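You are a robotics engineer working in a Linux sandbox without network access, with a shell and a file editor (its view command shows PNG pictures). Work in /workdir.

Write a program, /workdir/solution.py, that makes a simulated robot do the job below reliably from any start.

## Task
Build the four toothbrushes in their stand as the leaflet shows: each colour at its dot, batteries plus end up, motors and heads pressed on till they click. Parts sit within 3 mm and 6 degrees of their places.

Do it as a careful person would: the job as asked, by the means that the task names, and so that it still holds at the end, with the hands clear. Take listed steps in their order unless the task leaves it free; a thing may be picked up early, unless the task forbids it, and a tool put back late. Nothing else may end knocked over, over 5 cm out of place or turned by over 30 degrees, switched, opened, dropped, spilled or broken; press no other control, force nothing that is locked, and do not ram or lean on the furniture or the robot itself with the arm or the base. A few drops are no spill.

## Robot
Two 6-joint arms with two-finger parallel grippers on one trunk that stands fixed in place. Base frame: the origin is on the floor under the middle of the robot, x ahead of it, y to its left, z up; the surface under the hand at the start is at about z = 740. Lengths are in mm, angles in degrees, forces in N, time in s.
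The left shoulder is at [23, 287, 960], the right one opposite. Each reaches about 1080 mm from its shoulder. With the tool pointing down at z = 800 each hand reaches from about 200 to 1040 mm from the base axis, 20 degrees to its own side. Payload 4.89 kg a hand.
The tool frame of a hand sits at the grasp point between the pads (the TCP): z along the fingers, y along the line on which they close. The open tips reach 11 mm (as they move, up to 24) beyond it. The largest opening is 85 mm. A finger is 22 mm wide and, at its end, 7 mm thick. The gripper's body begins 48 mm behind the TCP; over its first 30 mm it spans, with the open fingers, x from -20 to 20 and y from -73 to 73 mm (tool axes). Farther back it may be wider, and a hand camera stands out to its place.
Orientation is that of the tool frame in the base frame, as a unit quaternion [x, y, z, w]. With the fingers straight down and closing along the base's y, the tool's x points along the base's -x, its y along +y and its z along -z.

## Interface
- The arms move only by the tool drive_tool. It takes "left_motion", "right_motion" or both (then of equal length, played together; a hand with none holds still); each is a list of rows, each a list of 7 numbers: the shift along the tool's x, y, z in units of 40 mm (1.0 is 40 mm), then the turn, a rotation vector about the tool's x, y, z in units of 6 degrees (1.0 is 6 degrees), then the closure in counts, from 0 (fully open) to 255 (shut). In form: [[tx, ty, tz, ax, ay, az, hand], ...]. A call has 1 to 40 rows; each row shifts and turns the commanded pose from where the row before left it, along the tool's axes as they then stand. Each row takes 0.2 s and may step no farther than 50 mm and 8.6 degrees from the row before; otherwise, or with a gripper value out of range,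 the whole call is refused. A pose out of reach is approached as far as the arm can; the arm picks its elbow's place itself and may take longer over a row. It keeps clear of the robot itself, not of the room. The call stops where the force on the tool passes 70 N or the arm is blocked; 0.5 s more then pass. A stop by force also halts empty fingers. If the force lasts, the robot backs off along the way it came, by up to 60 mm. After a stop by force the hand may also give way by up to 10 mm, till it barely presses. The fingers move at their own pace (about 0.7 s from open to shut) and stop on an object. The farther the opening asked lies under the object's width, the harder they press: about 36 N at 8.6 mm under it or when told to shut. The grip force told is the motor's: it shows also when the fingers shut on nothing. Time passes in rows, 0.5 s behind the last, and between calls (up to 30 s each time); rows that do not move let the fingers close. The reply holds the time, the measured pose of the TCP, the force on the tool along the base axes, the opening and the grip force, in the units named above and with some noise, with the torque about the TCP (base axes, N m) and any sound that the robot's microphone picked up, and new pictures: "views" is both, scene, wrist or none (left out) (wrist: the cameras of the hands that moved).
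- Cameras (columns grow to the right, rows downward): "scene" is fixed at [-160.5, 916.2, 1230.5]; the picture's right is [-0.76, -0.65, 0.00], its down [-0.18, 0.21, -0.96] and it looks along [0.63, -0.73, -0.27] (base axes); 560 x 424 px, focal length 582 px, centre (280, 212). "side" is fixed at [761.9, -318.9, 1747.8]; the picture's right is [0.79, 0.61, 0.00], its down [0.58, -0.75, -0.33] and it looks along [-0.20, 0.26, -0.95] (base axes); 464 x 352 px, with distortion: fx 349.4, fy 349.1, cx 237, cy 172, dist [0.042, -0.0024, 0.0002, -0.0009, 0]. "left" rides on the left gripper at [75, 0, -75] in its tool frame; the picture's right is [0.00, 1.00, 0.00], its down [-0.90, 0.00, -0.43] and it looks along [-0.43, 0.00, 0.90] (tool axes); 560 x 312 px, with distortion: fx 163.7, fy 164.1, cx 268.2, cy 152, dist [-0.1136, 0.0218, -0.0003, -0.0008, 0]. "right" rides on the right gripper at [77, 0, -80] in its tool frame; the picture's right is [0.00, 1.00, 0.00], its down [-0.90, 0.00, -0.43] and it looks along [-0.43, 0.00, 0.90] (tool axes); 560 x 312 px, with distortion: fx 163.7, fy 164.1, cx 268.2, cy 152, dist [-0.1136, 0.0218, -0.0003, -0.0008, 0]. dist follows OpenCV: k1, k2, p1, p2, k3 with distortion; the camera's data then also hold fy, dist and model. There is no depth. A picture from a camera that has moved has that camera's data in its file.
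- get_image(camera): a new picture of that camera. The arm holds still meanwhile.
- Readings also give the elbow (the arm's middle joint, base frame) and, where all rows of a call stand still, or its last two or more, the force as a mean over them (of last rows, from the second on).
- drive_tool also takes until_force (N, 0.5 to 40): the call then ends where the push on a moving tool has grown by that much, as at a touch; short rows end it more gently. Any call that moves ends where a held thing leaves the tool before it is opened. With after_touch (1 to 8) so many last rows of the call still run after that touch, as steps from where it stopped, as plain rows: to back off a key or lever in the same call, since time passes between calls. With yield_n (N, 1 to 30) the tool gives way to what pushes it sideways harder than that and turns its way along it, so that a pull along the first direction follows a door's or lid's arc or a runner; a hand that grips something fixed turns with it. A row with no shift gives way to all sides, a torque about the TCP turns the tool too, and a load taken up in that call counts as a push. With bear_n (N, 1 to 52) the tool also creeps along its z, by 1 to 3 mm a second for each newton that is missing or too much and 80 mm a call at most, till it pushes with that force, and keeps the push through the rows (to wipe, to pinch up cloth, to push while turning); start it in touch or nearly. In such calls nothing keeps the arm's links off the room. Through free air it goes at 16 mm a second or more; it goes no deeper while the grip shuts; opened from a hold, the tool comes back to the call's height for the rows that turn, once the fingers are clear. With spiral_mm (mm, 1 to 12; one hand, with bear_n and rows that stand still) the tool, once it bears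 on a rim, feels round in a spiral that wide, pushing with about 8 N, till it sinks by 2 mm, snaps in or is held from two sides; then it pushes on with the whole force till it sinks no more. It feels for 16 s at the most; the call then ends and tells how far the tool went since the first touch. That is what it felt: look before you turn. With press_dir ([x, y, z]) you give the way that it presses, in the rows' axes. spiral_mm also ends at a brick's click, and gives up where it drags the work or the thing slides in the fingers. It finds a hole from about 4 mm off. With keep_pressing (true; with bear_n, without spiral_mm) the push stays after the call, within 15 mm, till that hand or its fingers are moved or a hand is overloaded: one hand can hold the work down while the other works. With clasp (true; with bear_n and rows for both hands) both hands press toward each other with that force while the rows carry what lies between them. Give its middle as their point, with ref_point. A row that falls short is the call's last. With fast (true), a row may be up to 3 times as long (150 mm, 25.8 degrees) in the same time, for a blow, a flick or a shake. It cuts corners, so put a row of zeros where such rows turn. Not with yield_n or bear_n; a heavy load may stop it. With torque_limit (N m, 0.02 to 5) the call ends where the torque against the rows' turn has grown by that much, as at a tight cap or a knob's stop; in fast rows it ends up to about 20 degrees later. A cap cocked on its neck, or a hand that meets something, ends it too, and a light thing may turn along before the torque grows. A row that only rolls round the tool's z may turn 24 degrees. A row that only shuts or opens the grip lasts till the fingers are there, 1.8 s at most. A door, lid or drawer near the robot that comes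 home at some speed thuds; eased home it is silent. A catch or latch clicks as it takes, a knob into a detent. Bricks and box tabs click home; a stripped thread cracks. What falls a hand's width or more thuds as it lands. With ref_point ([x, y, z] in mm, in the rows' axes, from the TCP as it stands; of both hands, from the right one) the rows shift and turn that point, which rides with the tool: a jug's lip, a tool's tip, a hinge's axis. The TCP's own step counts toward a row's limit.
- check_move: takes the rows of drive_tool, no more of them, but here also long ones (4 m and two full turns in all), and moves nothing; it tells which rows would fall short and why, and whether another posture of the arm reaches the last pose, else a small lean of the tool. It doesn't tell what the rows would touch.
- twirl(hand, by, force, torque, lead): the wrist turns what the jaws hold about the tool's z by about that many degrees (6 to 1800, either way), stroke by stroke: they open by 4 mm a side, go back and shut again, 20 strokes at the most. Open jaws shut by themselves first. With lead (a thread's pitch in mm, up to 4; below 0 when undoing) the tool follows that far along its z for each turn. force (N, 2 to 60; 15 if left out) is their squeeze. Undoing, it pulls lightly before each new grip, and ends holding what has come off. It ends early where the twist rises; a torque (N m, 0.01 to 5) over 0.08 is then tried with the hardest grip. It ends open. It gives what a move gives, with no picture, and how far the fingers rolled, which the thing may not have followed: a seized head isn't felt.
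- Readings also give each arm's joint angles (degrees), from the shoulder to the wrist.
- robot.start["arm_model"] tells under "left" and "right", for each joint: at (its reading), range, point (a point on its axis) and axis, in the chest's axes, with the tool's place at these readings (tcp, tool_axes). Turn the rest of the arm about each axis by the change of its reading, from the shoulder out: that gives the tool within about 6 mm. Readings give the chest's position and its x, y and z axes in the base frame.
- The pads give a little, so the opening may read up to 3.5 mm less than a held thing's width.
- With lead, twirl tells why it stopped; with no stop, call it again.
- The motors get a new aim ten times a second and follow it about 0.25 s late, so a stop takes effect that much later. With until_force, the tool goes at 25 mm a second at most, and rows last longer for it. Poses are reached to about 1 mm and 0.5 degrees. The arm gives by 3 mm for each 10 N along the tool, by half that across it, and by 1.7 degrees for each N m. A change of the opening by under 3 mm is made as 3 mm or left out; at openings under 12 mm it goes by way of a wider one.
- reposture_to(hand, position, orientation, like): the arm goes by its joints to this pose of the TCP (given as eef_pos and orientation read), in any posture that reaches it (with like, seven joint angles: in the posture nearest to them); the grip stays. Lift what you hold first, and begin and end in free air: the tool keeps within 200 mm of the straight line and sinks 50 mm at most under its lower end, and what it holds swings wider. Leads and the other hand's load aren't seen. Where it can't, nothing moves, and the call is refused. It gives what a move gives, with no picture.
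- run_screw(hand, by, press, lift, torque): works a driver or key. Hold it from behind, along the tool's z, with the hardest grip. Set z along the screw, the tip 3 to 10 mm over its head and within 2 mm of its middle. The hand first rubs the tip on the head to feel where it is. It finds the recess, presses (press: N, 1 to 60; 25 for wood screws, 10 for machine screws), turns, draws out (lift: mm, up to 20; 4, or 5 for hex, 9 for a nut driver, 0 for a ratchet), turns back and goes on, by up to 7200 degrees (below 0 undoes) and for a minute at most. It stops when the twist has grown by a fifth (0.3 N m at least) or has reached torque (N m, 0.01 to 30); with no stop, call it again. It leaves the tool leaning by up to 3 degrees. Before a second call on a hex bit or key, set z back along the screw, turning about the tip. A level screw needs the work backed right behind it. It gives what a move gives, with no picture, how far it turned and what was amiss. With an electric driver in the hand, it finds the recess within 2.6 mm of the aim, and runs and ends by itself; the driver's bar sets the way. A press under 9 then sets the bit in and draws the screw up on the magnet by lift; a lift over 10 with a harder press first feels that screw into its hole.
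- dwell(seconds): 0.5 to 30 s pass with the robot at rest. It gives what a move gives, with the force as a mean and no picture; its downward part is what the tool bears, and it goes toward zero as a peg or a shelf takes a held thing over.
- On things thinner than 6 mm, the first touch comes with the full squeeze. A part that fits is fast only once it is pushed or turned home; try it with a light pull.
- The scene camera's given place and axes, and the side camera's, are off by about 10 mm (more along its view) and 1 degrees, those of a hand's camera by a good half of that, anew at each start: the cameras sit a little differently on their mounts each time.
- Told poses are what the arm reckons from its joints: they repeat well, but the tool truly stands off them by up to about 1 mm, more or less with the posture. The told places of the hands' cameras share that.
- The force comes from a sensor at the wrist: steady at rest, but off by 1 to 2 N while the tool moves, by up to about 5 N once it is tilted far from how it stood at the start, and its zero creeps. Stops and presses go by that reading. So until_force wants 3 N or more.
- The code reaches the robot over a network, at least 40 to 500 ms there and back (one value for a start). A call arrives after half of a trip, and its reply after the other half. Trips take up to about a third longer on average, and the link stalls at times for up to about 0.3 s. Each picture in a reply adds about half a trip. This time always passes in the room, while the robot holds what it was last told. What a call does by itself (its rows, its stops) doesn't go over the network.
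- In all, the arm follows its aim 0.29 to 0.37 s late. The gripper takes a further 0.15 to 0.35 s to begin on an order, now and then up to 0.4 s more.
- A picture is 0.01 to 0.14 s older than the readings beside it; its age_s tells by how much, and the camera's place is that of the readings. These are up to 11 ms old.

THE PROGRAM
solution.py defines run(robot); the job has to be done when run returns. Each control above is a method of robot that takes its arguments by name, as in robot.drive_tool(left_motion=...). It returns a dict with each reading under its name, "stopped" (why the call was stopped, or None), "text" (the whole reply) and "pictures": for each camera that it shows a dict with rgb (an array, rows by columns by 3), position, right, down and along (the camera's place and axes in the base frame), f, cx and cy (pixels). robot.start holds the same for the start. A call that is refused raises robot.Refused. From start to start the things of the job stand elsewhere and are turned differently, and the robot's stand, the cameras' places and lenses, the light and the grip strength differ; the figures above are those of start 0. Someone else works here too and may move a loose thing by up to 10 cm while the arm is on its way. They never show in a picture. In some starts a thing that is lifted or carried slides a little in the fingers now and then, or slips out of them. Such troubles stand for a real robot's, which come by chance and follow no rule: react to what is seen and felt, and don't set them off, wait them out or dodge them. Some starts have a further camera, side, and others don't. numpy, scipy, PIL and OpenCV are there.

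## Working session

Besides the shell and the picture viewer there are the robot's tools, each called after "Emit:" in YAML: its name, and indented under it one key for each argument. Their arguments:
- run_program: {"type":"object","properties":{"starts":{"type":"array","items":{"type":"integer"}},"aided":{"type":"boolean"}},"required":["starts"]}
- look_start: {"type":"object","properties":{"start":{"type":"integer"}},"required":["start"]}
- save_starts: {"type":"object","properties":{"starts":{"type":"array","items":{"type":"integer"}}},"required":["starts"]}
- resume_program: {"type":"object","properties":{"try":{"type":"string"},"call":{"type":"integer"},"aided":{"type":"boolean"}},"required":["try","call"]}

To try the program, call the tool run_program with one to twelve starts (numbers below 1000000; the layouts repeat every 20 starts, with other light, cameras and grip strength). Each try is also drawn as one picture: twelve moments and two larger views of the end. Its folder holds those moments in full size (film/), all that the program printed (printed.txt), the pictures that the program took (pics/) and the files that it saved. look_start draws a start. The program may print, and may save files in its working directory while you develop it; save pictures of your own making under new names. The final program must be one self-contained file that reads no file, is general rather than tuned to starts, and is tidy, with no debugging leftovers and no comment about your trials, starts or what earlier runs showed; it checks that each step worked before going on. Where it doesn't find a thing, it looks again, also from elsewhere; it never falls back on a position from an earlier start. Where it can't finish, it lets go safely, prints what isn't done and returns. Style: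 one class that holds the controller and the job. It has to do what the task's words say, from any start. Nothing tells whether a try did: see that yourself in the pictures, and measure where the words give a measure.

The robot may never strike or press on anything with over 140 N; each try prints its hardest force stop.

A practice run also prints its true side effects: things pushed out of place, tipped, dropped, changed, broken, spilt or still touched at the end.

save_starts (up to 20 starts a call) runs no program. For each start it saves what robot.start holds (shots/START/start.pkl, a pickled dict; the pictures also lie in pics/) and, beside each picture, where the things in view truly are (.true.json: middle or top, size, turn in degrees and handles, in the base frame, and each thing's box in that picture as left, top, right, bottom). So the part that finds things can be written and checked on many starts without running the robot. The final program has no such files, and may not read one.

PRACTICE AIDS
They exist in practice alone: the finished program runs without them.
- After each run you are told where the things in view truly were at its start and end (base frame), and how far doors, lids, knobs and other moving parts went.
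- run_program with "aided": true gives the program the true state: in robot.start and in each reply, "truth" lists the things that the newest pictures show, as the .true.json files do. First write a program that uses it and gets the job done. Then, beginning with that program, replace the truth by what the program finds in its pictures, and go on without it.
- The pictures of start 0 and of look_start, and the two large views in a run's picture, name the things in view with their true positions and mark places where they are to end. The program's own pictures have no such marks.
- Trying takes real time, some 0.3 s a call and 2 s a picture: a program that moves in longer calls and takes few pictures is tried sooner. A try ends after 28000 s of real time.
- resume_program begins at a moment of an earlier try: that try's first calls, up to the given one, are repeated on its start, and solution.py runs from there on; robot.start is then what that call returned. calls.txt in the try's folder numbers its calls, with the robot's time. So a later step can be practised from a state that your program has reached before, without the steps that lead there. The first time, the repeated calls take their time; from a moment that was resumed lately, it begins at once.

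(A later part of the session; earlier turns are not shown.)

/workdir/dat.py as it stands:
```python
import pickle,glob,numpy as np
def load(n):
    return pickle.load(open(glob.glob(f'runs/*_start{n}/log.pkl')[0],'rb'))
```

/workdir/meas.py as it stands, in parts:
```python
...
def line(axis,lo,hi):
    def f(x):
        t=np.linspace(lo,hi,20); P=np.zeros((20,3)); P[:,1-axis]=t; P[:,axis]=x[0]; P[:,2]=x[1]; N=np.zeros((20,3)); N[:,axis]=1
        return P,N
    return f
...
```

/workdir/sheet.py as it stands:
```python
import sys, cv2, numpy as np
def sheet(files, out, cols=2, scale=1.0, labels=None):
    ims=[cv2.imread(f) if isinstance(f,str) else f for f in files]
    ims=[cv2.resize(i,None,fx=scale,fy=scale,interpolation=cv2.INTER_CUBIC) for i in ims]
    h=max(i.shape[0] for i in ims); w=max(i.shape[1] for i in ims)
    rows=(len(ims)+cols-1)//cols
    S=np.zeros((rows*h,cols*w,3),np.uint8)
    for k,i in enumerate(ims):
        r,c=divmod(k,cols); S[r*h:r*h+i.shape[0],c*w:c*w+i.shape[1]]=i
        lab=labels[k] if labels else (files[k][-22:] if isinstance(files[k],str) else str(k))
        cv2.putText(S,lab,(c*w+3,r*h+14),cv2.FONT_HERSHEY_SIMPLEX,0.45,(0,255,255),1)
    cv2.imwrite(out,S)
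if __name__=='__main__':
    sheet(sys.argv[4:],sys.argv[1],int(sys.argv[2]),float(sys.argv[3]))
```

View /workdir/v/a.png

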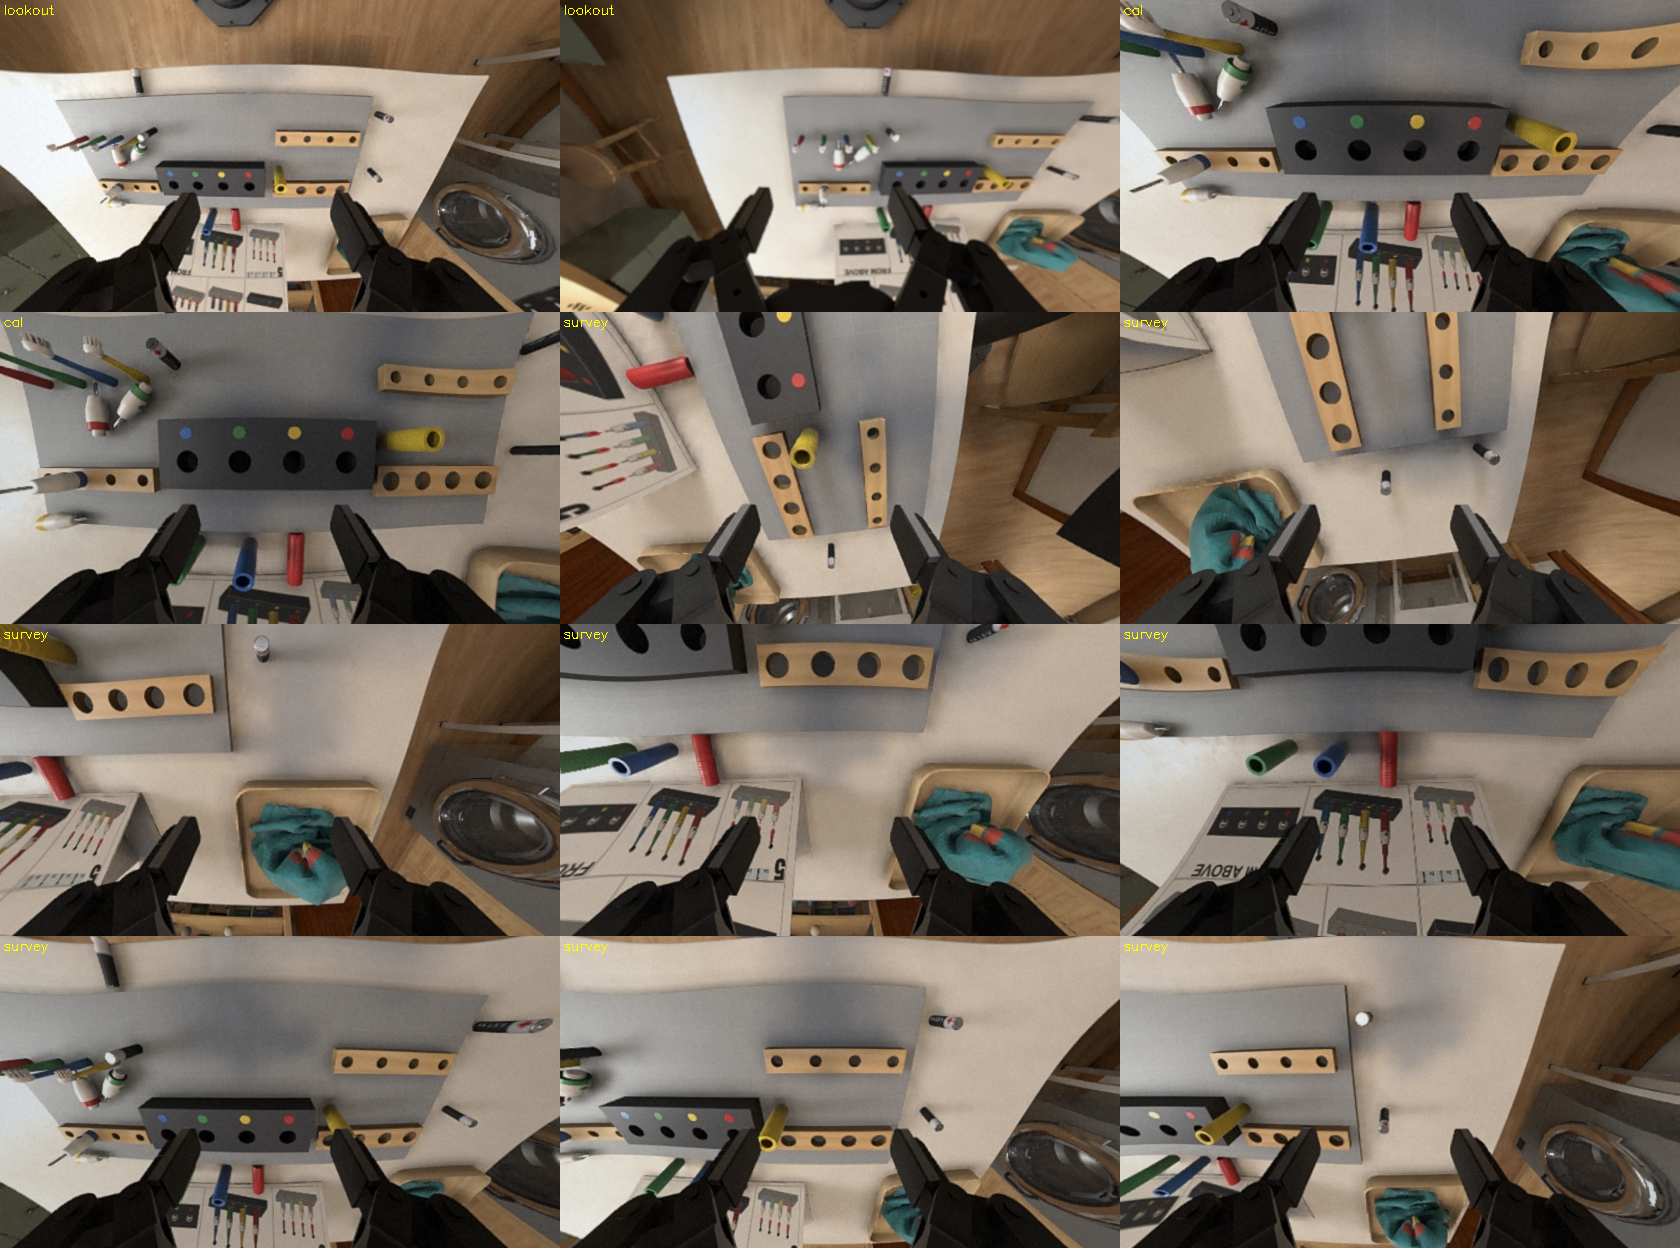

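View /workdir/start0/pics/000_side.png

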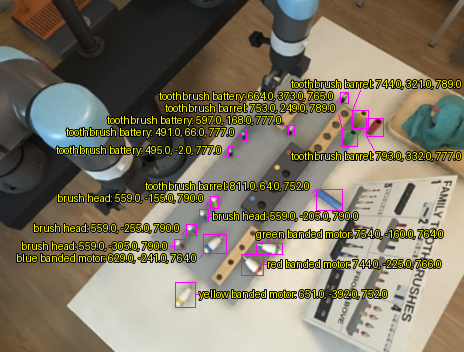

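```bash
cd /workdir && python3 -c "
from dat import *
for n in range(100,120):
    D=load(n); s=f'{n} O={D[\"O\"][:2].round().astype(int)} '
    for key in ('barrel','battery','motor'):
        s+='\n   '+key[:3]+': '
        for t in D['things']:
            if key in t['name']:
                c=np.round(np.array(t['centre'])-D['O']).astype(int)
                s+=(t['name'][0] if key=='motor' else '')+f'({c[0]},{c[1]},{c[2]})'+(f't{t[\"tilt\"]}y{int(t[\"yaw\"])} ' if t.get('tilt') else ' ')
    o=[t['name'] for t in D['things'] if not any(k in t['name'] for k in ('barrel','battery','motor','head'))]
    print(s,o or '')
"
```

```text
100 O=[669  10] 
   bar: (124,322,25) (75,312,37) (84,240,37) (142,56,0)t91y89 
   bat: (-72,158,25) (-174,-12,25) (-5,364,13) (-178,56,25) 
   mot: r(75,-234,14)t86y-5 y(-18,-402,0)t91y90 g(86,-170,12)t91y113 b(-40,-250,12)t91y-8  
101 O=[719 110] 
   bar: (117,26,25) (147,218,0)t90y88 (64,106,37) (-42,228,37) 
   bat: (-145,196,25) (-186,70,25) (-241,-20,-5)t90y-88 (-181,258,25) 
   mot: r(-24,-226,12)t91y-6 y(24,-358,8)t72y-146 g(-66,-156,12)t91y117 b(124,-260,1)t88y75  
102 O=[669 -40] 
   bar: (78,286,37) (127,216,25) (158,-62,0)t91y88 (68,90,37) 
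   bat: (-226,46,-5)t90y-89 (-168,282,25) (-61,226,25) (-169,-44,25) 
   mot: r(62,-232,14)t85y-14 y(65,-404,0)t91y100 g(-64,-188,12)t91y87 b(-25,-290,12)t91y90  
103 O=[719  60] 
   bar: (139,42,3)t85y86 (-26,158,37) (124,-102,25) (126,-24,25) 
   bat: (-160,374,13) (-16,396,13) (-125,-120,25) (-230,-136,-5)t90y87 
   mot: r(-69,-230,12)t91y-178 y(90,-300,12)t91y91 g(-70,-178,12)t91y-47 b(27,-264,42)  
104 O=[669  10] 
   bar: (80,-106,37) (-32,216,37) (63,224,37) (75,164,37) 
   bat: (118,354,13) (-189,-40,25) (-130,-118,25) (-170,10,25) 
   mot: r(67,-216,12)t91y1 y(-38,-436,0)t91y-139 g(-11,-174,12)t91y-179 b(118,-244,5)t116y20  
105 O=[669 110] 
   bar: (-31,174,37) (147,290,0)t91y83 (116,-64,26) (155,76,0)t90y92 
   bat: (-175,326,25) (-182,54,25) (-173,134,25) (-189,-134,25) 
   mot: r(114,-174,7)t76y66 y(130,-312,1)t88y118 g(27,-164,42) b(27,-264,42)  
106 O=[619 -40] 
   bar: (85,44,37) (115,254,25) (79,192,37) (85,94,37) 
   bat: (-139,362,13) (-134,122,25) (-162,-118,25) (-140,396,13) 
   mot: r(88,-198,12)t91y113 y(120,-320,1)t87y-13 g(27,-164,42) b(95,-282,12)t91y159  
107 O=[719  10] 
   bar: (-12,270,37) (117,218,25) (79,154,37) (149,278,0)t91y92 
   bat: (10,398,13) (-197,162,25) (-51,206,25) (-111,-52,25) 
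   mot: r(-20,-216,12)t91y-38 y(45,-398,0)t91y178 g(131,-168,0)t91y6 b(-47,-278,12)t91y-121  
108 O=[619 -40] 
   bar: (69,-24,37) (-33,188,37) (-33,256,37) (146,136,0)t90y86 
   bat: (-227,210,-5)t90y90 (-165,172,25) (-11,414,13) (-172,-32,25) 
   mot: r(-66,-230,12)t91y171 y(13,-400,0)t91y-104 g(75,-180,12)t91y123 b(-24,-292,12)t91y-121  
109 O=[619 -40] 
   bar: (85,200,37) (74,266,37) (126,194,25) (115,-48,25) 
   bat: (5,404,13) (-78,254,25) (-65,366,13) (-175,-24,25) 
   mot: r(123,-210,1)t88y61 y(78,-368,1)t87y-157 g(27,-164,42) b(-7,-258,12)t91y-16  
110 O=[669 -40] 
   bar: (120,68,25) (94,162,37) (83,226,37) (-22,172,37) 
   bat: (-106,120,25) (-79,186,25) (-193,104,25) (-95,-14,25) 
   mot: r(69,-198,12)t91y56 y(57,-368,0)t91y-180 g(27,-164,42) b(-2,-234,12)t91y83  
111 O=[719  10] 
   bar: (83,150,37) (-30,192,37) (87,-102,37) (90,332,37) 
   bat: (-110,-12,25) (-190,348,25) (-23,374,13) (-120,92,25) 
   mot: r(86,-192,12)t91y116 y(59,-294,12)t91y11 g(85,-154,12)t91y114 b(202,-226,0)t91y2  
112 O=[719 -90] 
   bar: (-27,278,37) (73,284,37) (71,90,37) (-20,216,37) 
   bat: (67,366,13) (-116,380,13) (-158,-46,25) (-153,52,25) 
   mot: r(-36,-248,12)t91y11 y(8,-374,3)t112y-113 g(77,-166,12)t91y113 b(131,-242,1)t88y-110  
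113 O=[669 -40] 
   bar: (145,78,0)t91y86 (-9,210,37) (96,240,37) (126,170,25) 
   bat: (121,372,-5)t90y138 (-58,160,25) (-126,-2,25) (-149,-128,25) 
   mot: r(67,-200,12)t91y149 y(63,-384,0)t91y-51 g(121,-158,1)t87y68 b(118,-254,1)t87y-122  
114 O=[619 110] 
   bar: (125,178,25) (99,112,37) (-21,206,37) (69,200,37) 
   bat: (-104,410,13) (27,368,13) (-104,136,25) (-111,-84,25) 
   mot: r(84,-186,12)t91y7 y(52,-396,0)t91y56 g(-42,-154,12)t91y40 b(77,-238,12)t91y41  
115 O=[669  10] 
   bar: (73,88,37) (142,278,0)t91y87 (152,182,0)t91y91 (-35,180,37) 
   bat: (-176,296,25) (-181,108,25) (-100,-22,25) (-140,206,25) 
   mot: r(62,-180,12)t91y175 y(48,-368,1)t87y19 g(-51,-154,12)t91y74 b(130,-298,0)t91y0  
116 O=[769 -90] 
   bar: (87,-8,37) (77,72,37) (92,-108,37) (116,238,26) 
   bat: (-225,264,-5)t90y90 (-127,-26,25) (-177,172,25) (-45,262,25) 
   mot: r(-6,-216,12)t91y61 y(81,-380,0)t91y-79 g(84,-188,12)t91y-68 b(-7,-280,14)t85y139  
117 O=[569  60] 
   bar: (154,-40,0)t91y93 (71,184,37) (83,24,37) (126,46,25) 
   bat: (-150,310,25) (102,376,13) (-80,186,25) (-78,-94,25) 
   mot: r(123,-200,0)t91y-95 y(121,-336,1)t88y42 g(-29,-162,12)t91y-23 b(181,-260,0)t91y28  
118 O=[669  10] 
   bar: (81,274,37) (121,134,25) (68,206,37) (-13,186,37) 
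   bat: (-183,118,25) (-89,404,13) (-73,236,25) (-197,318,25) 
   mot: r(119,-228,1)t87y-64 y(46,-464,0)t91y59 g(27,-164,42) b(96,-290,12)t91y-30  
119 O=[669 -90] 
   bar: (118,178,25) (159,314,0)t90y-88 (123,-116,25) (76,234,37) 
   bat: (-91,-20,25) (-16,408,13) (-153,304,25) (-62,400,13) 
   mot: r(79,-206,12)t91y151 y(61,-402,0)t91y138 g(-43,-172,12)t91y0 b(135,-270,0)t91y28  
```

```bash
cd /workdir && mkdir -p src && cat > src/a_geom.py <<'E'
"""Build four toothbrushes in their stand: barrels, batteries, motors, heads.

Lengths are in mm and angles in degrees. Everything is reckoned in the bench frame: its origin lies
on the board under the middle of the stand's row of holes, x points away from the dots, z is up.
"""
from types import SimpleNamespace as Record

import cv2
import numpy as np
from scipy import ndimage
from scipy.optimize import least_squares
from scipy.spatial.transform import Rotation

cv2.setNumThreads(1)

HANDS = ('left', 'right')
COLOURS = ('red', 'yellow', 'green', 'blue')
UP = np.array([0.0, 0.0, 1.0])

# The fixtures, as boxes (x from, x to, y from, y to, top), and the stand's holes and dots.
TABLE_IN_BASE = 740.0
TABLE = -12.0
BOARD = (-198, 102, -350, 350, 0)
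STAND = (-48, 32, -125, 125, 33)
RACKS = ((11, 43, -331, -148, 14), (6, 48, 144, 336, 14), (-124, -92, 149, 331, 14))
HOLES = np.array([[0.0, y, 33.0] for y in (90, 30, -30, -90)])
DOTS = HOLES + [-32, 0, 0.6]
HOLE_RADIUS, DOT_RADIUS = 12.6, 6.8


# ---------------------------------------------------------------- geometry

def unit(v):
    return v / np.maximum(np.linalg.norm(v, axis=-1, keepdims=True), 1e-9)


def turn(axis, degrees):
    return Rotation.from_rotvec(np.radians(degrees) * np.asarray(axis, float)).as_matrix()


def heading(degrees):
    a = np.radians(degrees)
    return np.stack([np.cos(a), np.sin(a), np.zeros_like(a)], -1)


def azimuth(v):
    return np.degrees(np.arctan2(v[1], v[0]))


def wrap(degrees):
    return (degrees + 180) % 360 - 180


def angle_between(a, b):
    return np.degrees(np.arccos(np.clip(np.dot(a, b), -1, 1)))


def attitude(yaw=0.0, pitch=0.0, roll=0.0):
    """Tool axes: fingers down and the camera towards -x, then turned; pitch > 0 lifts the camera."""
    return turn(UP, yaw) @ np.diag([-1.0, 1.0, -1.0]) @ turn([0, 1, 0], pitch) @ turn([1, 0, 0], roll)


E
cat > src/b_cam.py <<'E'
# ---------------------------------------------------------------- cameras

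def make_view(picture):
    """A picture with its lens and its told place in the base frame."""
    u, _, vt = np.linalg.svd(np.array([picture['right'], picture['down'], picture['along']]).T)
    place, axes = np.array(picture['position'], float), u @ vt
    return Record(rgb=picture['rgb'], told=(place, axes), p=place, R=axes,
                  focal=np.array([picture['f'], picture.get('fy', picture['f'])]),
                  centre=np.array([picture['cx'], picture['cy']]) - 0.5,
                  dist=np.array(picture.get('dist', np.zeros(5)), float))


def place_view(view, calibration):
    """Put a view into the bench frame. calibration: the mount's shift and turn, the bench's origin and yaw."""
    p, R = view.told
    back = turn(UP, -calibration[9])
    view.p = back @ (p + R @ calibration[:3] - calibration[6:9])
    view.R = back @ R @ turn(calibration[3:6], 1)


def project(view, points):
    kind = points.dtype.type
    q = (points - view.p.astype(kind)) @ view.R.astype(kind)
    depth = np.maximum(q[..., 2], 1)
    x, y = np.clip(q[..., 0] / depth, -4, 4), np.clip(q[..., 1] / depth, -4, 4)
    k1, k2, p1, p2, k3 = view.dist.astype(kind)
    r2 = np.minimum(x * x + y * y, 7)
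    gain = 1 + r2 * (k1 + r2 * (k2 + r2 * k3)) + 2 * (p1 * y + p2 * x)
    return np.stack([x * gain + p2 * r2, y * gain + p1 * r2], -1) * view.focal.astype(kind) + view.centre.astype(kind)


def sample(image, pixels):
    flat = np.ascontiguousarray(pixels, np.float32).reshape(-1, 2)
    rows = np.resize(flat, (len(flat) // 1024 + 1, 1024, 2))
    values = cv2.remap(image, rows, None, cv2.INTER_LINEAR, borderMode=cv2.BORDER_CONSTANT)
    return values.reshape((-1,) + image.shape[2:])[:len(flat)].reshape(pixels.shape[:-1] + image.shape[2:])


def in_frame(view, pixels, border=4):
    size = np.array(view.rgb.shape[1::-1])
    return np.all((pixels > border) & (pixels < size - 1 - border), axis=-1)


def plane_grid(xs, ys, z):
    x, y = np.meshgrid(xs, ys, indexing='ij')
    return np.stack([x, y, np.full(x.shape, z)], -1).astype(np.float32)


def find_dots(view):
    """The four dots on the dark stand, in the base frame, from left to right, or None."""
    step = 1.5
    grid = plane_grid(np.arange(300, 1000, step), np.arange(-450, 450, step), TABLE_IN_BASE - TABLE + DOTS[0, 2])
    image = sample(view.rgb, project(view, grid)).astype(np.float32)
    top, chroma = image.max(2), np.ptp(image, axis=2)
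    response = cv2.GaussianBlur(chroma, (0, 0), 2) - cv2.GaussianBlur(chroma, (0, 0), 6)
    offset = np.hypot(*np.mgrid[-10:11, -10:11]) * step
    ring = ((offset > 10.5) & (offset < 14)).astype(np.float32)
    dark = cv2.filter2D(top, -1, ring / ring.sum()) < 0.8 * cv2.GaussianBlur(top, (0, 0), 1.5)
    even = cv2.dilate(chroma, ring.astype(np.uint8)) < 0.6 * cv2.GaussianBlur(chroma, (0, 0), 1.5)
    peaks = np.argwhere((response == ndimage.maximum_filter(response, 9)) & (response > 4) & dark & even)
    places = grid[tuple(peaks.T)].astype(float)
    best, least = None, 7.0
    for first in places:
        for last in places:
            if abs(np.linalg.norm(first - last) - 180) < 32 and first[1] - last[1] > 100:
                gaps = np.linalg.norm(np.linspace(first, last, 4)[:, None] - places, axis=2)
                if gaps.min(1).max() < least:
                    best, least = places[gaps.argmin(1)], gaps.min(1).max()
    return best


def dot_centre(view, dot):
    """The pixel of the middle of a dot that lies near this place, or None where it isn't in plain view."""
    centre, offsets = np.array(dot, float), plane_grid(*[np.arange(-11.5, 11.6, 0.5)] * 2, 0)
    radius = np.linalg.norm(offsets, axis=2)
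    for _ in range(3):
        pixels = project(view, centre + offsets)
        patch = sample(view.rgb.astype(np.float32), pixels)
        around = patch[(radius > 9.7) & (radius < 11.5)]
        contrast = patch[radius < 3.5].mean(0) - np.median(around, 0)
        share = (patch - np.median(around, 0)) @ contrast / max(contrast @ contrast, 1)
        weight = np.clip((share - 0.25) / 0.5, 0, 1) * (radius < 10)
        if not in_frame(view, pixels).all() or np.ptp(contrast) < 15 or weight.sum() < 1:
            return None
        centre += (offsets * weight[..., None]).sum((0, 1)) / weight.sum()
    round_enough = 0.7 < weight.sum() / 4 / (np.pi * DOT_RADIUS ** 2) < 1.4
    alone = np.abs(share[(radius > 9.7) & (radius < 11.5)]).max() < 0.4
    return project(view, centre) if round_enough and alone else None


def adjust(sightings, calibration):
    """The calibration that best explains sightings of the dots: (view, number of the dot, pixel)."""
    def misses(x):
        out = []
        for view, k, pixel in sightings:
            place_view(view, x)
            out.append(project(view, DOTS[k]) - pixel)
        return np.concatenate(out + [x[:3] / 60, x[3:6] / 4])

    result = least_squares(misses, calibration, loss='soft_l1', f_scale=0.3, x_scale=[1, 1, 1, .3, .3, .3, 1, 1, 1, .3])
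    return result.x, float(np.median(np.abs(misses(result.x)[:-6])))


E
cat > t_cal.py <<'E'
import time
exec(open('src/a_geom.py').read()+open('src/b_cam.py').read())
from dat import *
out={}
for n in range(100,120):
    D=load(n); out[n]={}; t0=time.time(); s=f'{n} '
    for h in HANDS:
        L=[l for l in D['log'] if l['cam']==h]; S=[]; miss=''; c=None
        for l in L:
            if l['tag'] not in ('lookout','cal'): continue
            v=make_view(l['pic']); d=find_dots(v)
            if d is None: miss+='x'; continue
            if c is None: c=np.r_[np.zeros(6),d.mean(0)-DOTS.mean(0),0]
            px=[dot_centre(v,q) for q in d]; miss+=str(sum(p is not None for p in px))
            if l['tag']=='cal': S+=[(v,k,p) for k,p in enumerate(px) if p is not None]
        c,r=adjust(S,c); c1=c.copy()
        S=[]
        for l in L:
            v=make_view(l['pic']); place_view(v,c)
            for k,q in enumerate(DOTS):
                if np.linalg.norm(q-v.p)<260 and (v.p[2]-q[2])/np.linalg.norm(q-v.p)>0.55:
                    p=dot_centre(v,q)
                    if p is not None and np.linalg.norm(p-project(v,q))<2: S.append((v,k,p))
        c,r2=adjust(S,c); out[n][h]=c
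        s+=f'| {miss} {r:.2f} {len(S)} {r2:.2f} O{np.round(c[6:9]-D["O"],1)} y{c[9]:.2f} d{np.round(c1[6:9]-c[6:9],1)} m{c[:3].round()}'
    print(s,round(time.time()-t0,1))
pickle.dump(out,open('cals.pkl','wb'))
E
python3 t_cal.py
```

```text
100 | 4444444 0.06 40 0.11 O[0.  0.6 0.6] y0.09 d[ 0.1 -0.   0.2] m[ 3. -6. -8.]| 4444343 0.10 27 0.08 O[-1.2  1.2 -0.6] y0.13 d[ 0.1 -0.3  0.1] m[ 3. -1. 18.] 1.5
101 | 4444444 0.10 44 0.13 O[0.4 0.7 1.1] y-0.07 d[0.  0.1 0.2] m[ 4. -1.  1.]| 4444444 0.07 36 0.09 O[-0.1  1.1  0.2] y-0.00 d[0.1 0.  0.1] m[-1. -1. -2.] 1.5
102 | 4444444 0.11 42 0.11 O[0.5 1.6 1.6] y0.04 d[ 0.1 -0.3  0.1] m[  2.  -0. -10.]| 4443444 0.09 34 0.08 O[-0.2  0.9  0.2] y-0.01 d[ 0.  -0.3  0.1] m[  1. -10.  14.] 1.5
103 | 4444343 0.08 38 0.09 O[-0.2  0.3  0.4] y0.00 d[ 0.1 -0.   0.1] m[ 2. -2. 14.]| 4444444 0.11 37 0.11 O[0.1 0.1 0.3] y0.03 d[0.1 0.1 0.1] m[ 0. -3. -1.] 1.6
104 | 4444444 0.08 47 0.10 O[-0.3  0.9  0.2] y-0.00 d[-0.   0.2  0.1] m[1. 1. 0.]| 4444444 0.07 36 0.10 O[-0.   1.1  0.2] y0.10 d[0.1 0.2 0.1] m[ -1.  -1. -12.] 1.4
105 | 4444444 0.07 40 0.13 O[-0.1  0.1  0.9] y-0.04 d[0.  0.1 0.2] m[ 3.  1. -6.]| 4444444 0.07 37 0.09 O[-0.2 -0.2 -0.1] y-0.05 d[ 0.1 -0.1  0.1] m[-2. -0. -3.] 1.4
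106 | 4444444 0.10 47 0.10 O[-0.2 -0.1  1. ] y-0.02 d[-0.  -0.   0.1] m[-0. -9. 10.]| 4444444 0.07 37 0.09 O[-0.7  0.5  0.3] y0.08 d[ 0.1 -0.1  0.1] m[ 1. -1.  3.] 1.5
107 | 4444444 0.08 39 0.09 O[-0.2  0.1  1.3] y-0.02 d[0.  0.1 0.1] m[-1.  5. -7.]| 4444444 0.08 34 0.10 O[-0.4  0.1 -0.1] y-0.06 d[ 0.  -0.   0.1] m[-2. -3. -5.] 1.4
108 | 4444444 0.08 44 0.08 O[-0.1  1.   1. ] y0.07 d[ 0.1 -0.1  0. ] m[ -2.   2. -15.]| 4444444 0.11 35 0.12 O[-0.6  0.2  0.5] y0.07 d[0.1 0.1 0.1] m[-2. -3.  1.] 1.4
109 | 4444343 0.07 31 0.08 O[-0.8  0.7  0.2] y-0.00 d[ 0.  -0.2  0. ] m[-1.  4.  9.]| 4444443 0.07 36 0.08 O[-0.7  1.4  0.2] y0.09 d[ 0.1  0.1 -0. ] m[-2. -0.  8.] 1.4
110 | 4444444 0.10 51 0.10 O[0.1 0.5 0.9] y0.03 d[0.1 0.1 0.2] m[-5. -1.  2.]| 4444444 0.10 37 0.08 O[0.1 0.4 0.2] y0.02 d[ 0.  -0.2  0.1] m[  5.  -7. -18.] 1.5
111 | 4444343 0.09 48 0.10 O[ 0.4 -0.3  1.5] y-0.08 d[0.  0.  0.1] m[ 2. -1.  8.]| 4444343 0.09 35 0.09 O[ 0.1 -0.3 -0.5] y-0.01 d[ 0.1 -0.   0.1] m[9. 4. 5.] 1.6
112 | 4444343 0.10 45 0.12 O[-0.5  0.2  1. ] y0.02 d[0.1 0.1 0.2] m[-0.  2. 10.]| 4444444 0.08 35 0.07 O[-0.7  0.4  0.3] y0.04 d[0.1 0.2 0.1] m[-1.  2.  2.] 1.4
113 | 4444444 0.07 42 0.09 O[-0.1  0.2  0.6] y-0.01 d[0.  0.1 0.2] m[ 2. -1.  4.]| 4444343 0.08 31 0.08 O[ 0.7 -0.6 -0.2] y-0.05 d[0.1 0.1 0. ] m[-0. -1. 14.] 1.5
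114 | 4444444 0.07 41 0.10 O[0.2 0.5 1.2] y-0.01 d[-0.   0.2  0.1] m[ 8. -4.  6.]| 4444444 0.07 37 0.07 O[-0.4  0.7 -0.1] y-0.02 d[0.  0.2 0. ] m[  2.   4. -10.] 1.4
115 | 4444444 0.09 45 0.11 O[ 0.2 -0.2  0.8] y-0.01 d[0.  0.1 0.1] m[ 0.  3. -0.]| 4444444 0.12 38 0.10 O[-0.2 -0.3  0.1] y-0.06 d[0.  0.1 0. ] m[-2. -2.  0.] 1.5
116 | 4444444 0.08 56 0.11 O[-0.1  0.5  1.1] y0.02 d[ 0.1 -0.1  0.1] m[-6. -7. -5.]| 3444443 0.07 31 0.11 O[-0.4  0.3  0.2] y0.04 d[-0.  -0.2  0.1] m[0. 2. 4.] 1.4
117 | 4444444 0.08 49 0.08 O[0.1 0.3 0.5] y0.00 d[ 0.1 -0.1  0. ] m[-1.  2. -3.]| 4444444 0.10 34 0.09 O[0.5 0.2 0.5] y-0.00 d[ 0.  -0.2  0.1] m[-5. -1.  4.] 1.5
118 | 4444444 0.08 38 0.09 O[-0.2 -0.6  0.5] y-0.06 d[-0.   0.   0.1] m[-1.  1.  1.]| 4444343 0.09 34 0.10 O[ 0.2 -0.6  0.4] y-0.03 d[ 0.1 -0.   0.2] m[-7.  4.  5.] 1.4
119 | 4444444 0.10 40 0.12 O[-1.1  0.   0.7] y-0.02 d[ 0.1  0.2 -0. ] m[ 2. -4. -7.]| 4444444 0.08 37 0.09 O[-0.9  0.1 -0.5] y-0.01 d[ 0.  -0.   0.1] m[ 6. -3.  4.] 1.5
```

```bash
cd /workdir && cat > t_look.py <<'E'
exec(open('src/a_geom.py').read()+open('src/b_cam.py').read())
from dat import *
from sheet import sheet
cals=pickle.load(open('cals.pkl','rb'))
D=load(104); print([t for t in D['things'] if t.get('tilt')][-1])
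ims=[];labs=[]
for n,key in ((104,'motor'),(112,'motor'),(101,'motor'),(117,'motor'),(101,'battery'),(113,'battery'),(116,'battery'),(105,'barrel')):
    D=load(n); k=0
    for l in D['log']:
        if l['tag'][0]=='close' and key in l['tag'][1]:
            v=make_view(l['pic']); place_view(v,cals[n][l['cam']])
            c=np.array(l['tag'][2])-D['O']; u=project(v,c)
            im=cv2.getRectSubPix(v.rgb,(100,100),tuple(map(float,u)))
            t=[t for t in D['things'] if t['centre']==l['tag'][2]][0]
            ims.append(im[...,::-1]); labs.append(f"{n} t{t['tilt']} y{t['yaw']:.0f}")
sheet(ims,'v/a.png',8,2.0,labs)
E
python3 t_look.py
```

```text
{'name': 'blue banded motor', 'centre': [787.0, -234.0, 757.0], 'size': [24.0, 24.0, 73.0], 'yaw': 20.0, 'tilt': 116, 'foot_top_z': [730.0, 784.0]}
```

View /workdir/v/a.png

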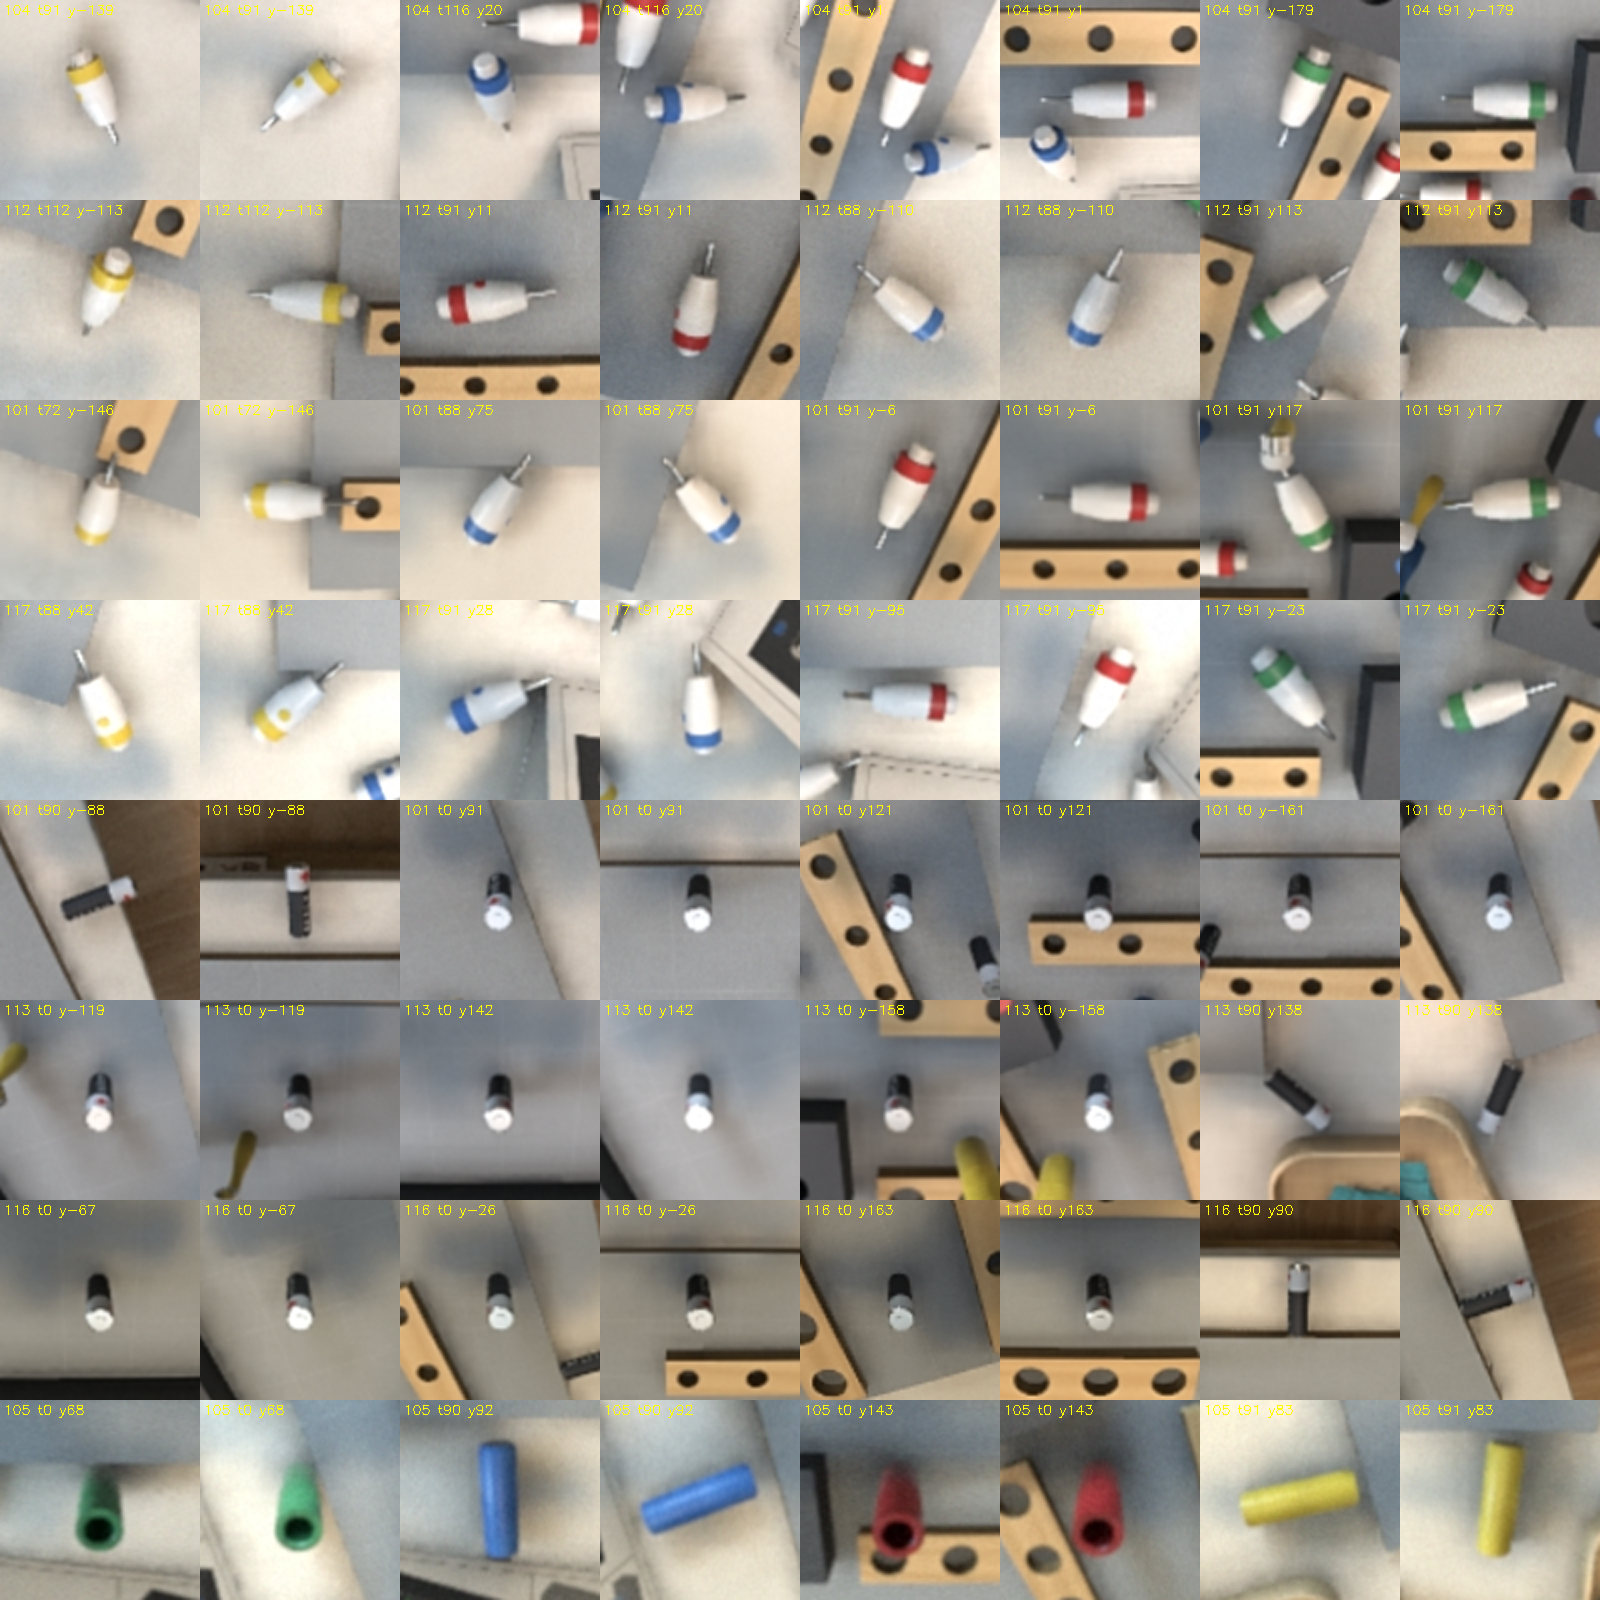

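```bash
cd /workdir && cat > t_col.py <<'E'
exec(open('src/a_geom.py').read()+open('src/b_cam.py').read())
from dat import *
import matplotlib; matplotlib.use('Agg'); import matplotlib.pyplot as plt
cals=pickle.load(open('cals.pkl','rb'))
rng=np.random.default_rng(0)
S={}
for n in range(100,120):
    D=load(n); s=f'{n}'
    for h in HANDS:
        vs=[]
        for l in D['log']:
            if l['cam']==h and l['tag']!='lookout':
                v=make_view(l['pic']); place_view(v,cals[n][h]); v.tag=l['tag']; vs.append(v)
        def get(v,P):
            u=project(v,P); ok=in_frame(v,u)&(u[:,1]<165)&(np.linalg.norm(P-v.p,axis=1)<330)
            return sample(v.rgb.astype(np.float32),u)[ok]
        B=np.c_[rng.uniform(-190,-55,200),rng.uniform(-130,140,200),np.zeros(200)]
        g=[np.median(c,0) for c in (get(v,B) for v in vs[:14]) if len(c)>60]
        W=np.median(g,0); s+=f' {h} {W.round()} spread {np.round([min(x[1] for x in g),max(x[1] for x in g)])}'
        def add(k,c): S.setdefault(k,[]).append((c+4)/(W+4))
        for v in vs:
            add('board',get(v,B[:20]))
            add('wood',get(v,np.c_[rng.choice([-120,-96],10),rng.uniform(155,325,10),np.full(10,14.)]))
            add('woodside',get(v,np.c_[np.full(4,-124. if v.p[0]<-150 else -92),rng.uniform(155,325,4),np.full(4,7.)]))
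            add('stand',get(v,np.c_[np.full(6,22.),rng.uniform(-115,115,6),np.full(6,33.)]))
            add('table',get(v,np.c_[rng.uniform(-150,-60,8),rng.uniform(-480,-380,8),np.full(8,-12.)]))
            for t in D['things']:
                c=np.array(t['centre'])-D['O']
                if 'barrel' in t['name'] and np.linalg.norm(c-v.p)<260: add('barrel',get(v,c+rng.uniform(-4,4,(3,3))))
                if 'battery' in t['name'] and t['tilt']==0 and np.linalg.norm(c-v.p)<260: add('bat',get(v,c-[0,0,17]+rng.uniform(-2,2,(3,3))))
                if 'head' in t['name'] and np.linalg.norm(c-v.p)<260: add('head',get(v,c+[2.3,0,-26]+rng.uniform(-2,2,(3,3))))
    print(s)
fig,ax=plt.subplots(1,2,figsize=(18,9))
for k,c in zip(S,['gray','orange','brown','purple','cyan','red','black','green']):
    x=np.log(np.concatenate(S[k])); x=x[rng.permutation(len(x))[:2500]]
    a=(x[:,0]-x[:,1]); b=(x[:,0]+x[:,1])/2-x[:,2]
    ax[0].plot(a,b,'.',ms=2,c=c,label=k); ax[1].plot(np.hypot(a,b),x.max(1),'.',ms=2,c=c)
ax[0].legend(markerscale=6); ax[0].grid(); ax[1].grid(); plt.tight_layout(); plt.savefig('v/a.png',dpi=85)
E
python3 t_col.py
```

```text
Traceback (most recent call last):
  File "/workdir/t_col.py", line 3, in <module>
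    import matplotlib; matplotlib.use('Agg'); import matplotlib.pyplot as plt
    ^^^^^^^^^^^^^^^^^
ModuleNotFoundError: No module named 'matplotlib'
```

```bash
cd /workdir && sed -i '/matplotlib/d; /^fig,ax/,$d' t_col.py && cat >> t_col.py <<'E'
im=np.full((800,1600,3),255,np.uint8)
for g in np.arange(-2,2.1,.5):
    cv2.line(im,(int(400+g*190),0),(int(400+g*190),800),(200,200,200)); cv2.line(im,(0,int(400-g*190)),(800,int(400-g*190)),(200,200,200))
    cv2.putText(im,f'{g}',(int(400+g*190),790),0,.45,(0,0,0)); cv2.putText(im,f'{g}',(2,int(400-g*190)),0,.45,(0,0,0))
    if g>=0: cv2.line(im,(int(820+g*380),0),(int(820+g*380),800),(200,200,200)); cv2.putText(im,f'{g}',(int(820+g*380),790),0,.45,(0,0,0))
    cv2.line(im,(820,int(250-g*220)),(1600,int(250-g*220)),(200,200,200)); cv2.putText(im,f'{g}',(1560,int(250-g*220)),0,.45,(0,0,0))
for i,(k,c) in enumerate(zip(S,[(128,128,128),(0,160,255),(0,70,130),(200,0,200),(200,200,0),(0,0,255),(0,0,0),(0,160,0)])):
    x=np.log(np.concatenate(S[k])); x=x[rng.permutation(len(x))[:2500]]
    a=(x[:,0]-x[:,1])*.866; b=(x[:,0]+x[:,1])/2-x[:,2]
    cv2.putText(im,k,(40,20+18*i),0,.5,c)
    for p,q,m in zip(a,b,x.max(1)):
        cv2.circle(im,(int(400+p*190),int(400-q*190)),1,c,-1); cv2.circle(im,(int(820+np.hypot(p,q)*380),int(250-m*220)),1,c,-1)
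cv2.imwrite('v/a.png',im)
E
python3 t_col.py
```

```text
100 left [143. 142. 142.] spread [118. 175.] right [150. 151. 145.] spread [126. 177.]
101 left [118. 121. 125.] spread [102. 140.] right [152. 148. 141.] spread [114. 161.]
102 left [119. 121. 119.] spread [109. 140.] right [162. 164. 163.] spread [124. 182.]
103 left [124. 124. 126.] spread [103. 149.] right [124. 120. 117.] spread [105. 150.]
104 left [103. 110. 112.] spread [ 99. 133.] right [155. 154. 154.] spread [113. 169.]
105 left [140. 153. 160.] spread [127. 186.] right [137. 139. 138.] spread [120. 172.]
106 left [130. 137. 125.] spread [119. 153.] right [139. 144. 139.] spread [110. 162.]
107 left [141. 143. 139.] spread [117. 173.] right [141. 140. 133.] spread [ 99. 157.]
108 left [137. 144. 148.] spread [111. 153.] right [135. 143. 145.] spread [126. 160.]
109 left [133. 127. 127.] spread [113. 151.] right [136. 131. 132.] spread [111. 151.]
110 left [150. 149. 150.] spread [129. 186.] right [131. 128. 136.] spread [119. 169.]
111 left [112. 104.  98.] spread [ 89. 137.] right [136. 125. 112.] spread [ 87. 149.]
112 left [123. 122. 120.] spread [109. 142.] right [138. 138. 135.] spread [119. 181.]
113 left [127. 129. 137.] spread [108. 160.] right [120. 128. 137.] spread [111. 135.]
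114 left [120. 123. 118.] spread [101. 153.] right [145. 143. 133.] spread [127. 164.]
115 left [122. 125. 126.] spread [117. 151.] right [147. 147. 144.] spread [119. 164.]
116 left [114. 114. 110.] spread [103. 157.] right [132. 127. 118.] spread [102. 163.]
117 left [113. 117. 120.] spread [101. 143.] right [177. 176. 175.] spread [133. 189.]
118 left [122. 123. 122.] spread [ 98. 158.] right [130. 133. 130.] spread [124. 159.]
119 left [116. 119. 121.] spread [110. 147.] right [130. 136. 134.] spread [107. 147.]
```

View /workdir/v/a.png

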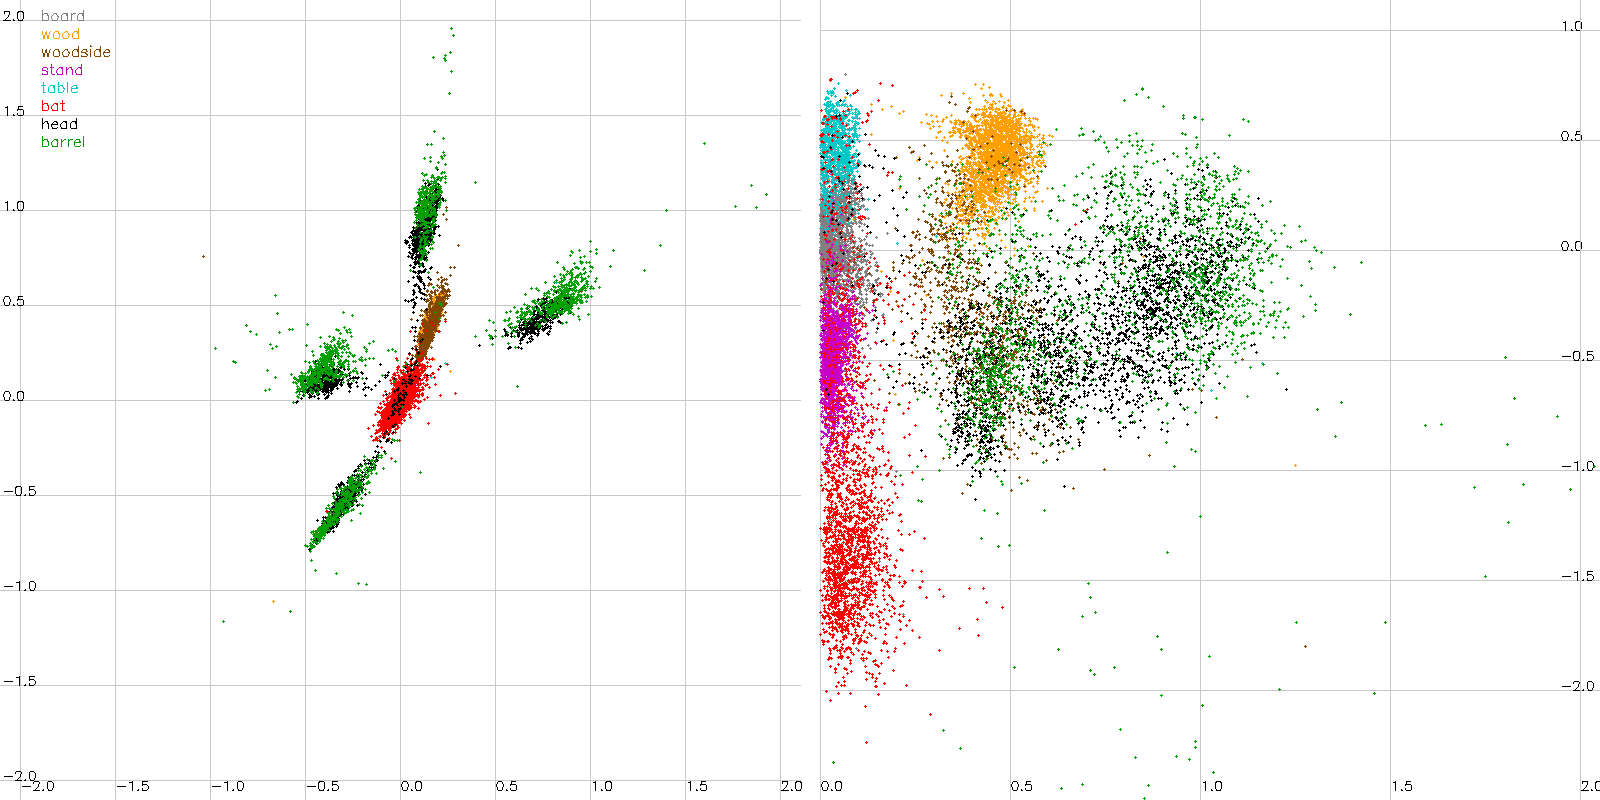

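```bash
cd /workdir && cat > t_mos.py <<'E'
exec(open('src/a_geom.py').read()+open('src/b_cam.py').read())
from dat import *
from sheet import sheet
import warnings; warnings.simplefilter('ignore')
cals=pickle.load(open('cals.pkl','rb'))
ims=[]
G=plane_grid(np.arange(420,-330,-3.),np.arange(700,-650,-3.),-12)
for n in range(100,120):
    D=load(n); A=[]
    for l in D['log']:
        if l['tag'] in('survey','lookout'):
            v=make_view(l['pic']); place_view(v,cals[n][l['cam']]); u=project(v,G)
            ok=in_frame(v,u)&((u[...,1]<165)|((abs(u[...,0]-275)<45)&(u[...,1]<255)))&(((G-v.p)@v.R)[...,2]>50)
            a=sample(v.rgb,u).astype(np.float32); a[~ok]=np.nan; A.append(a)
    im=np.nan_to_num(np.nanmedian(A,0)).astype(np.uint8)[...,::-1].copy(); ims.append(im)
sheet(ims,'v/a.png',4,1.0,[str(n) for n in range(100,120)])
E
python3 t_mos.py
```

```text
(no output)
```

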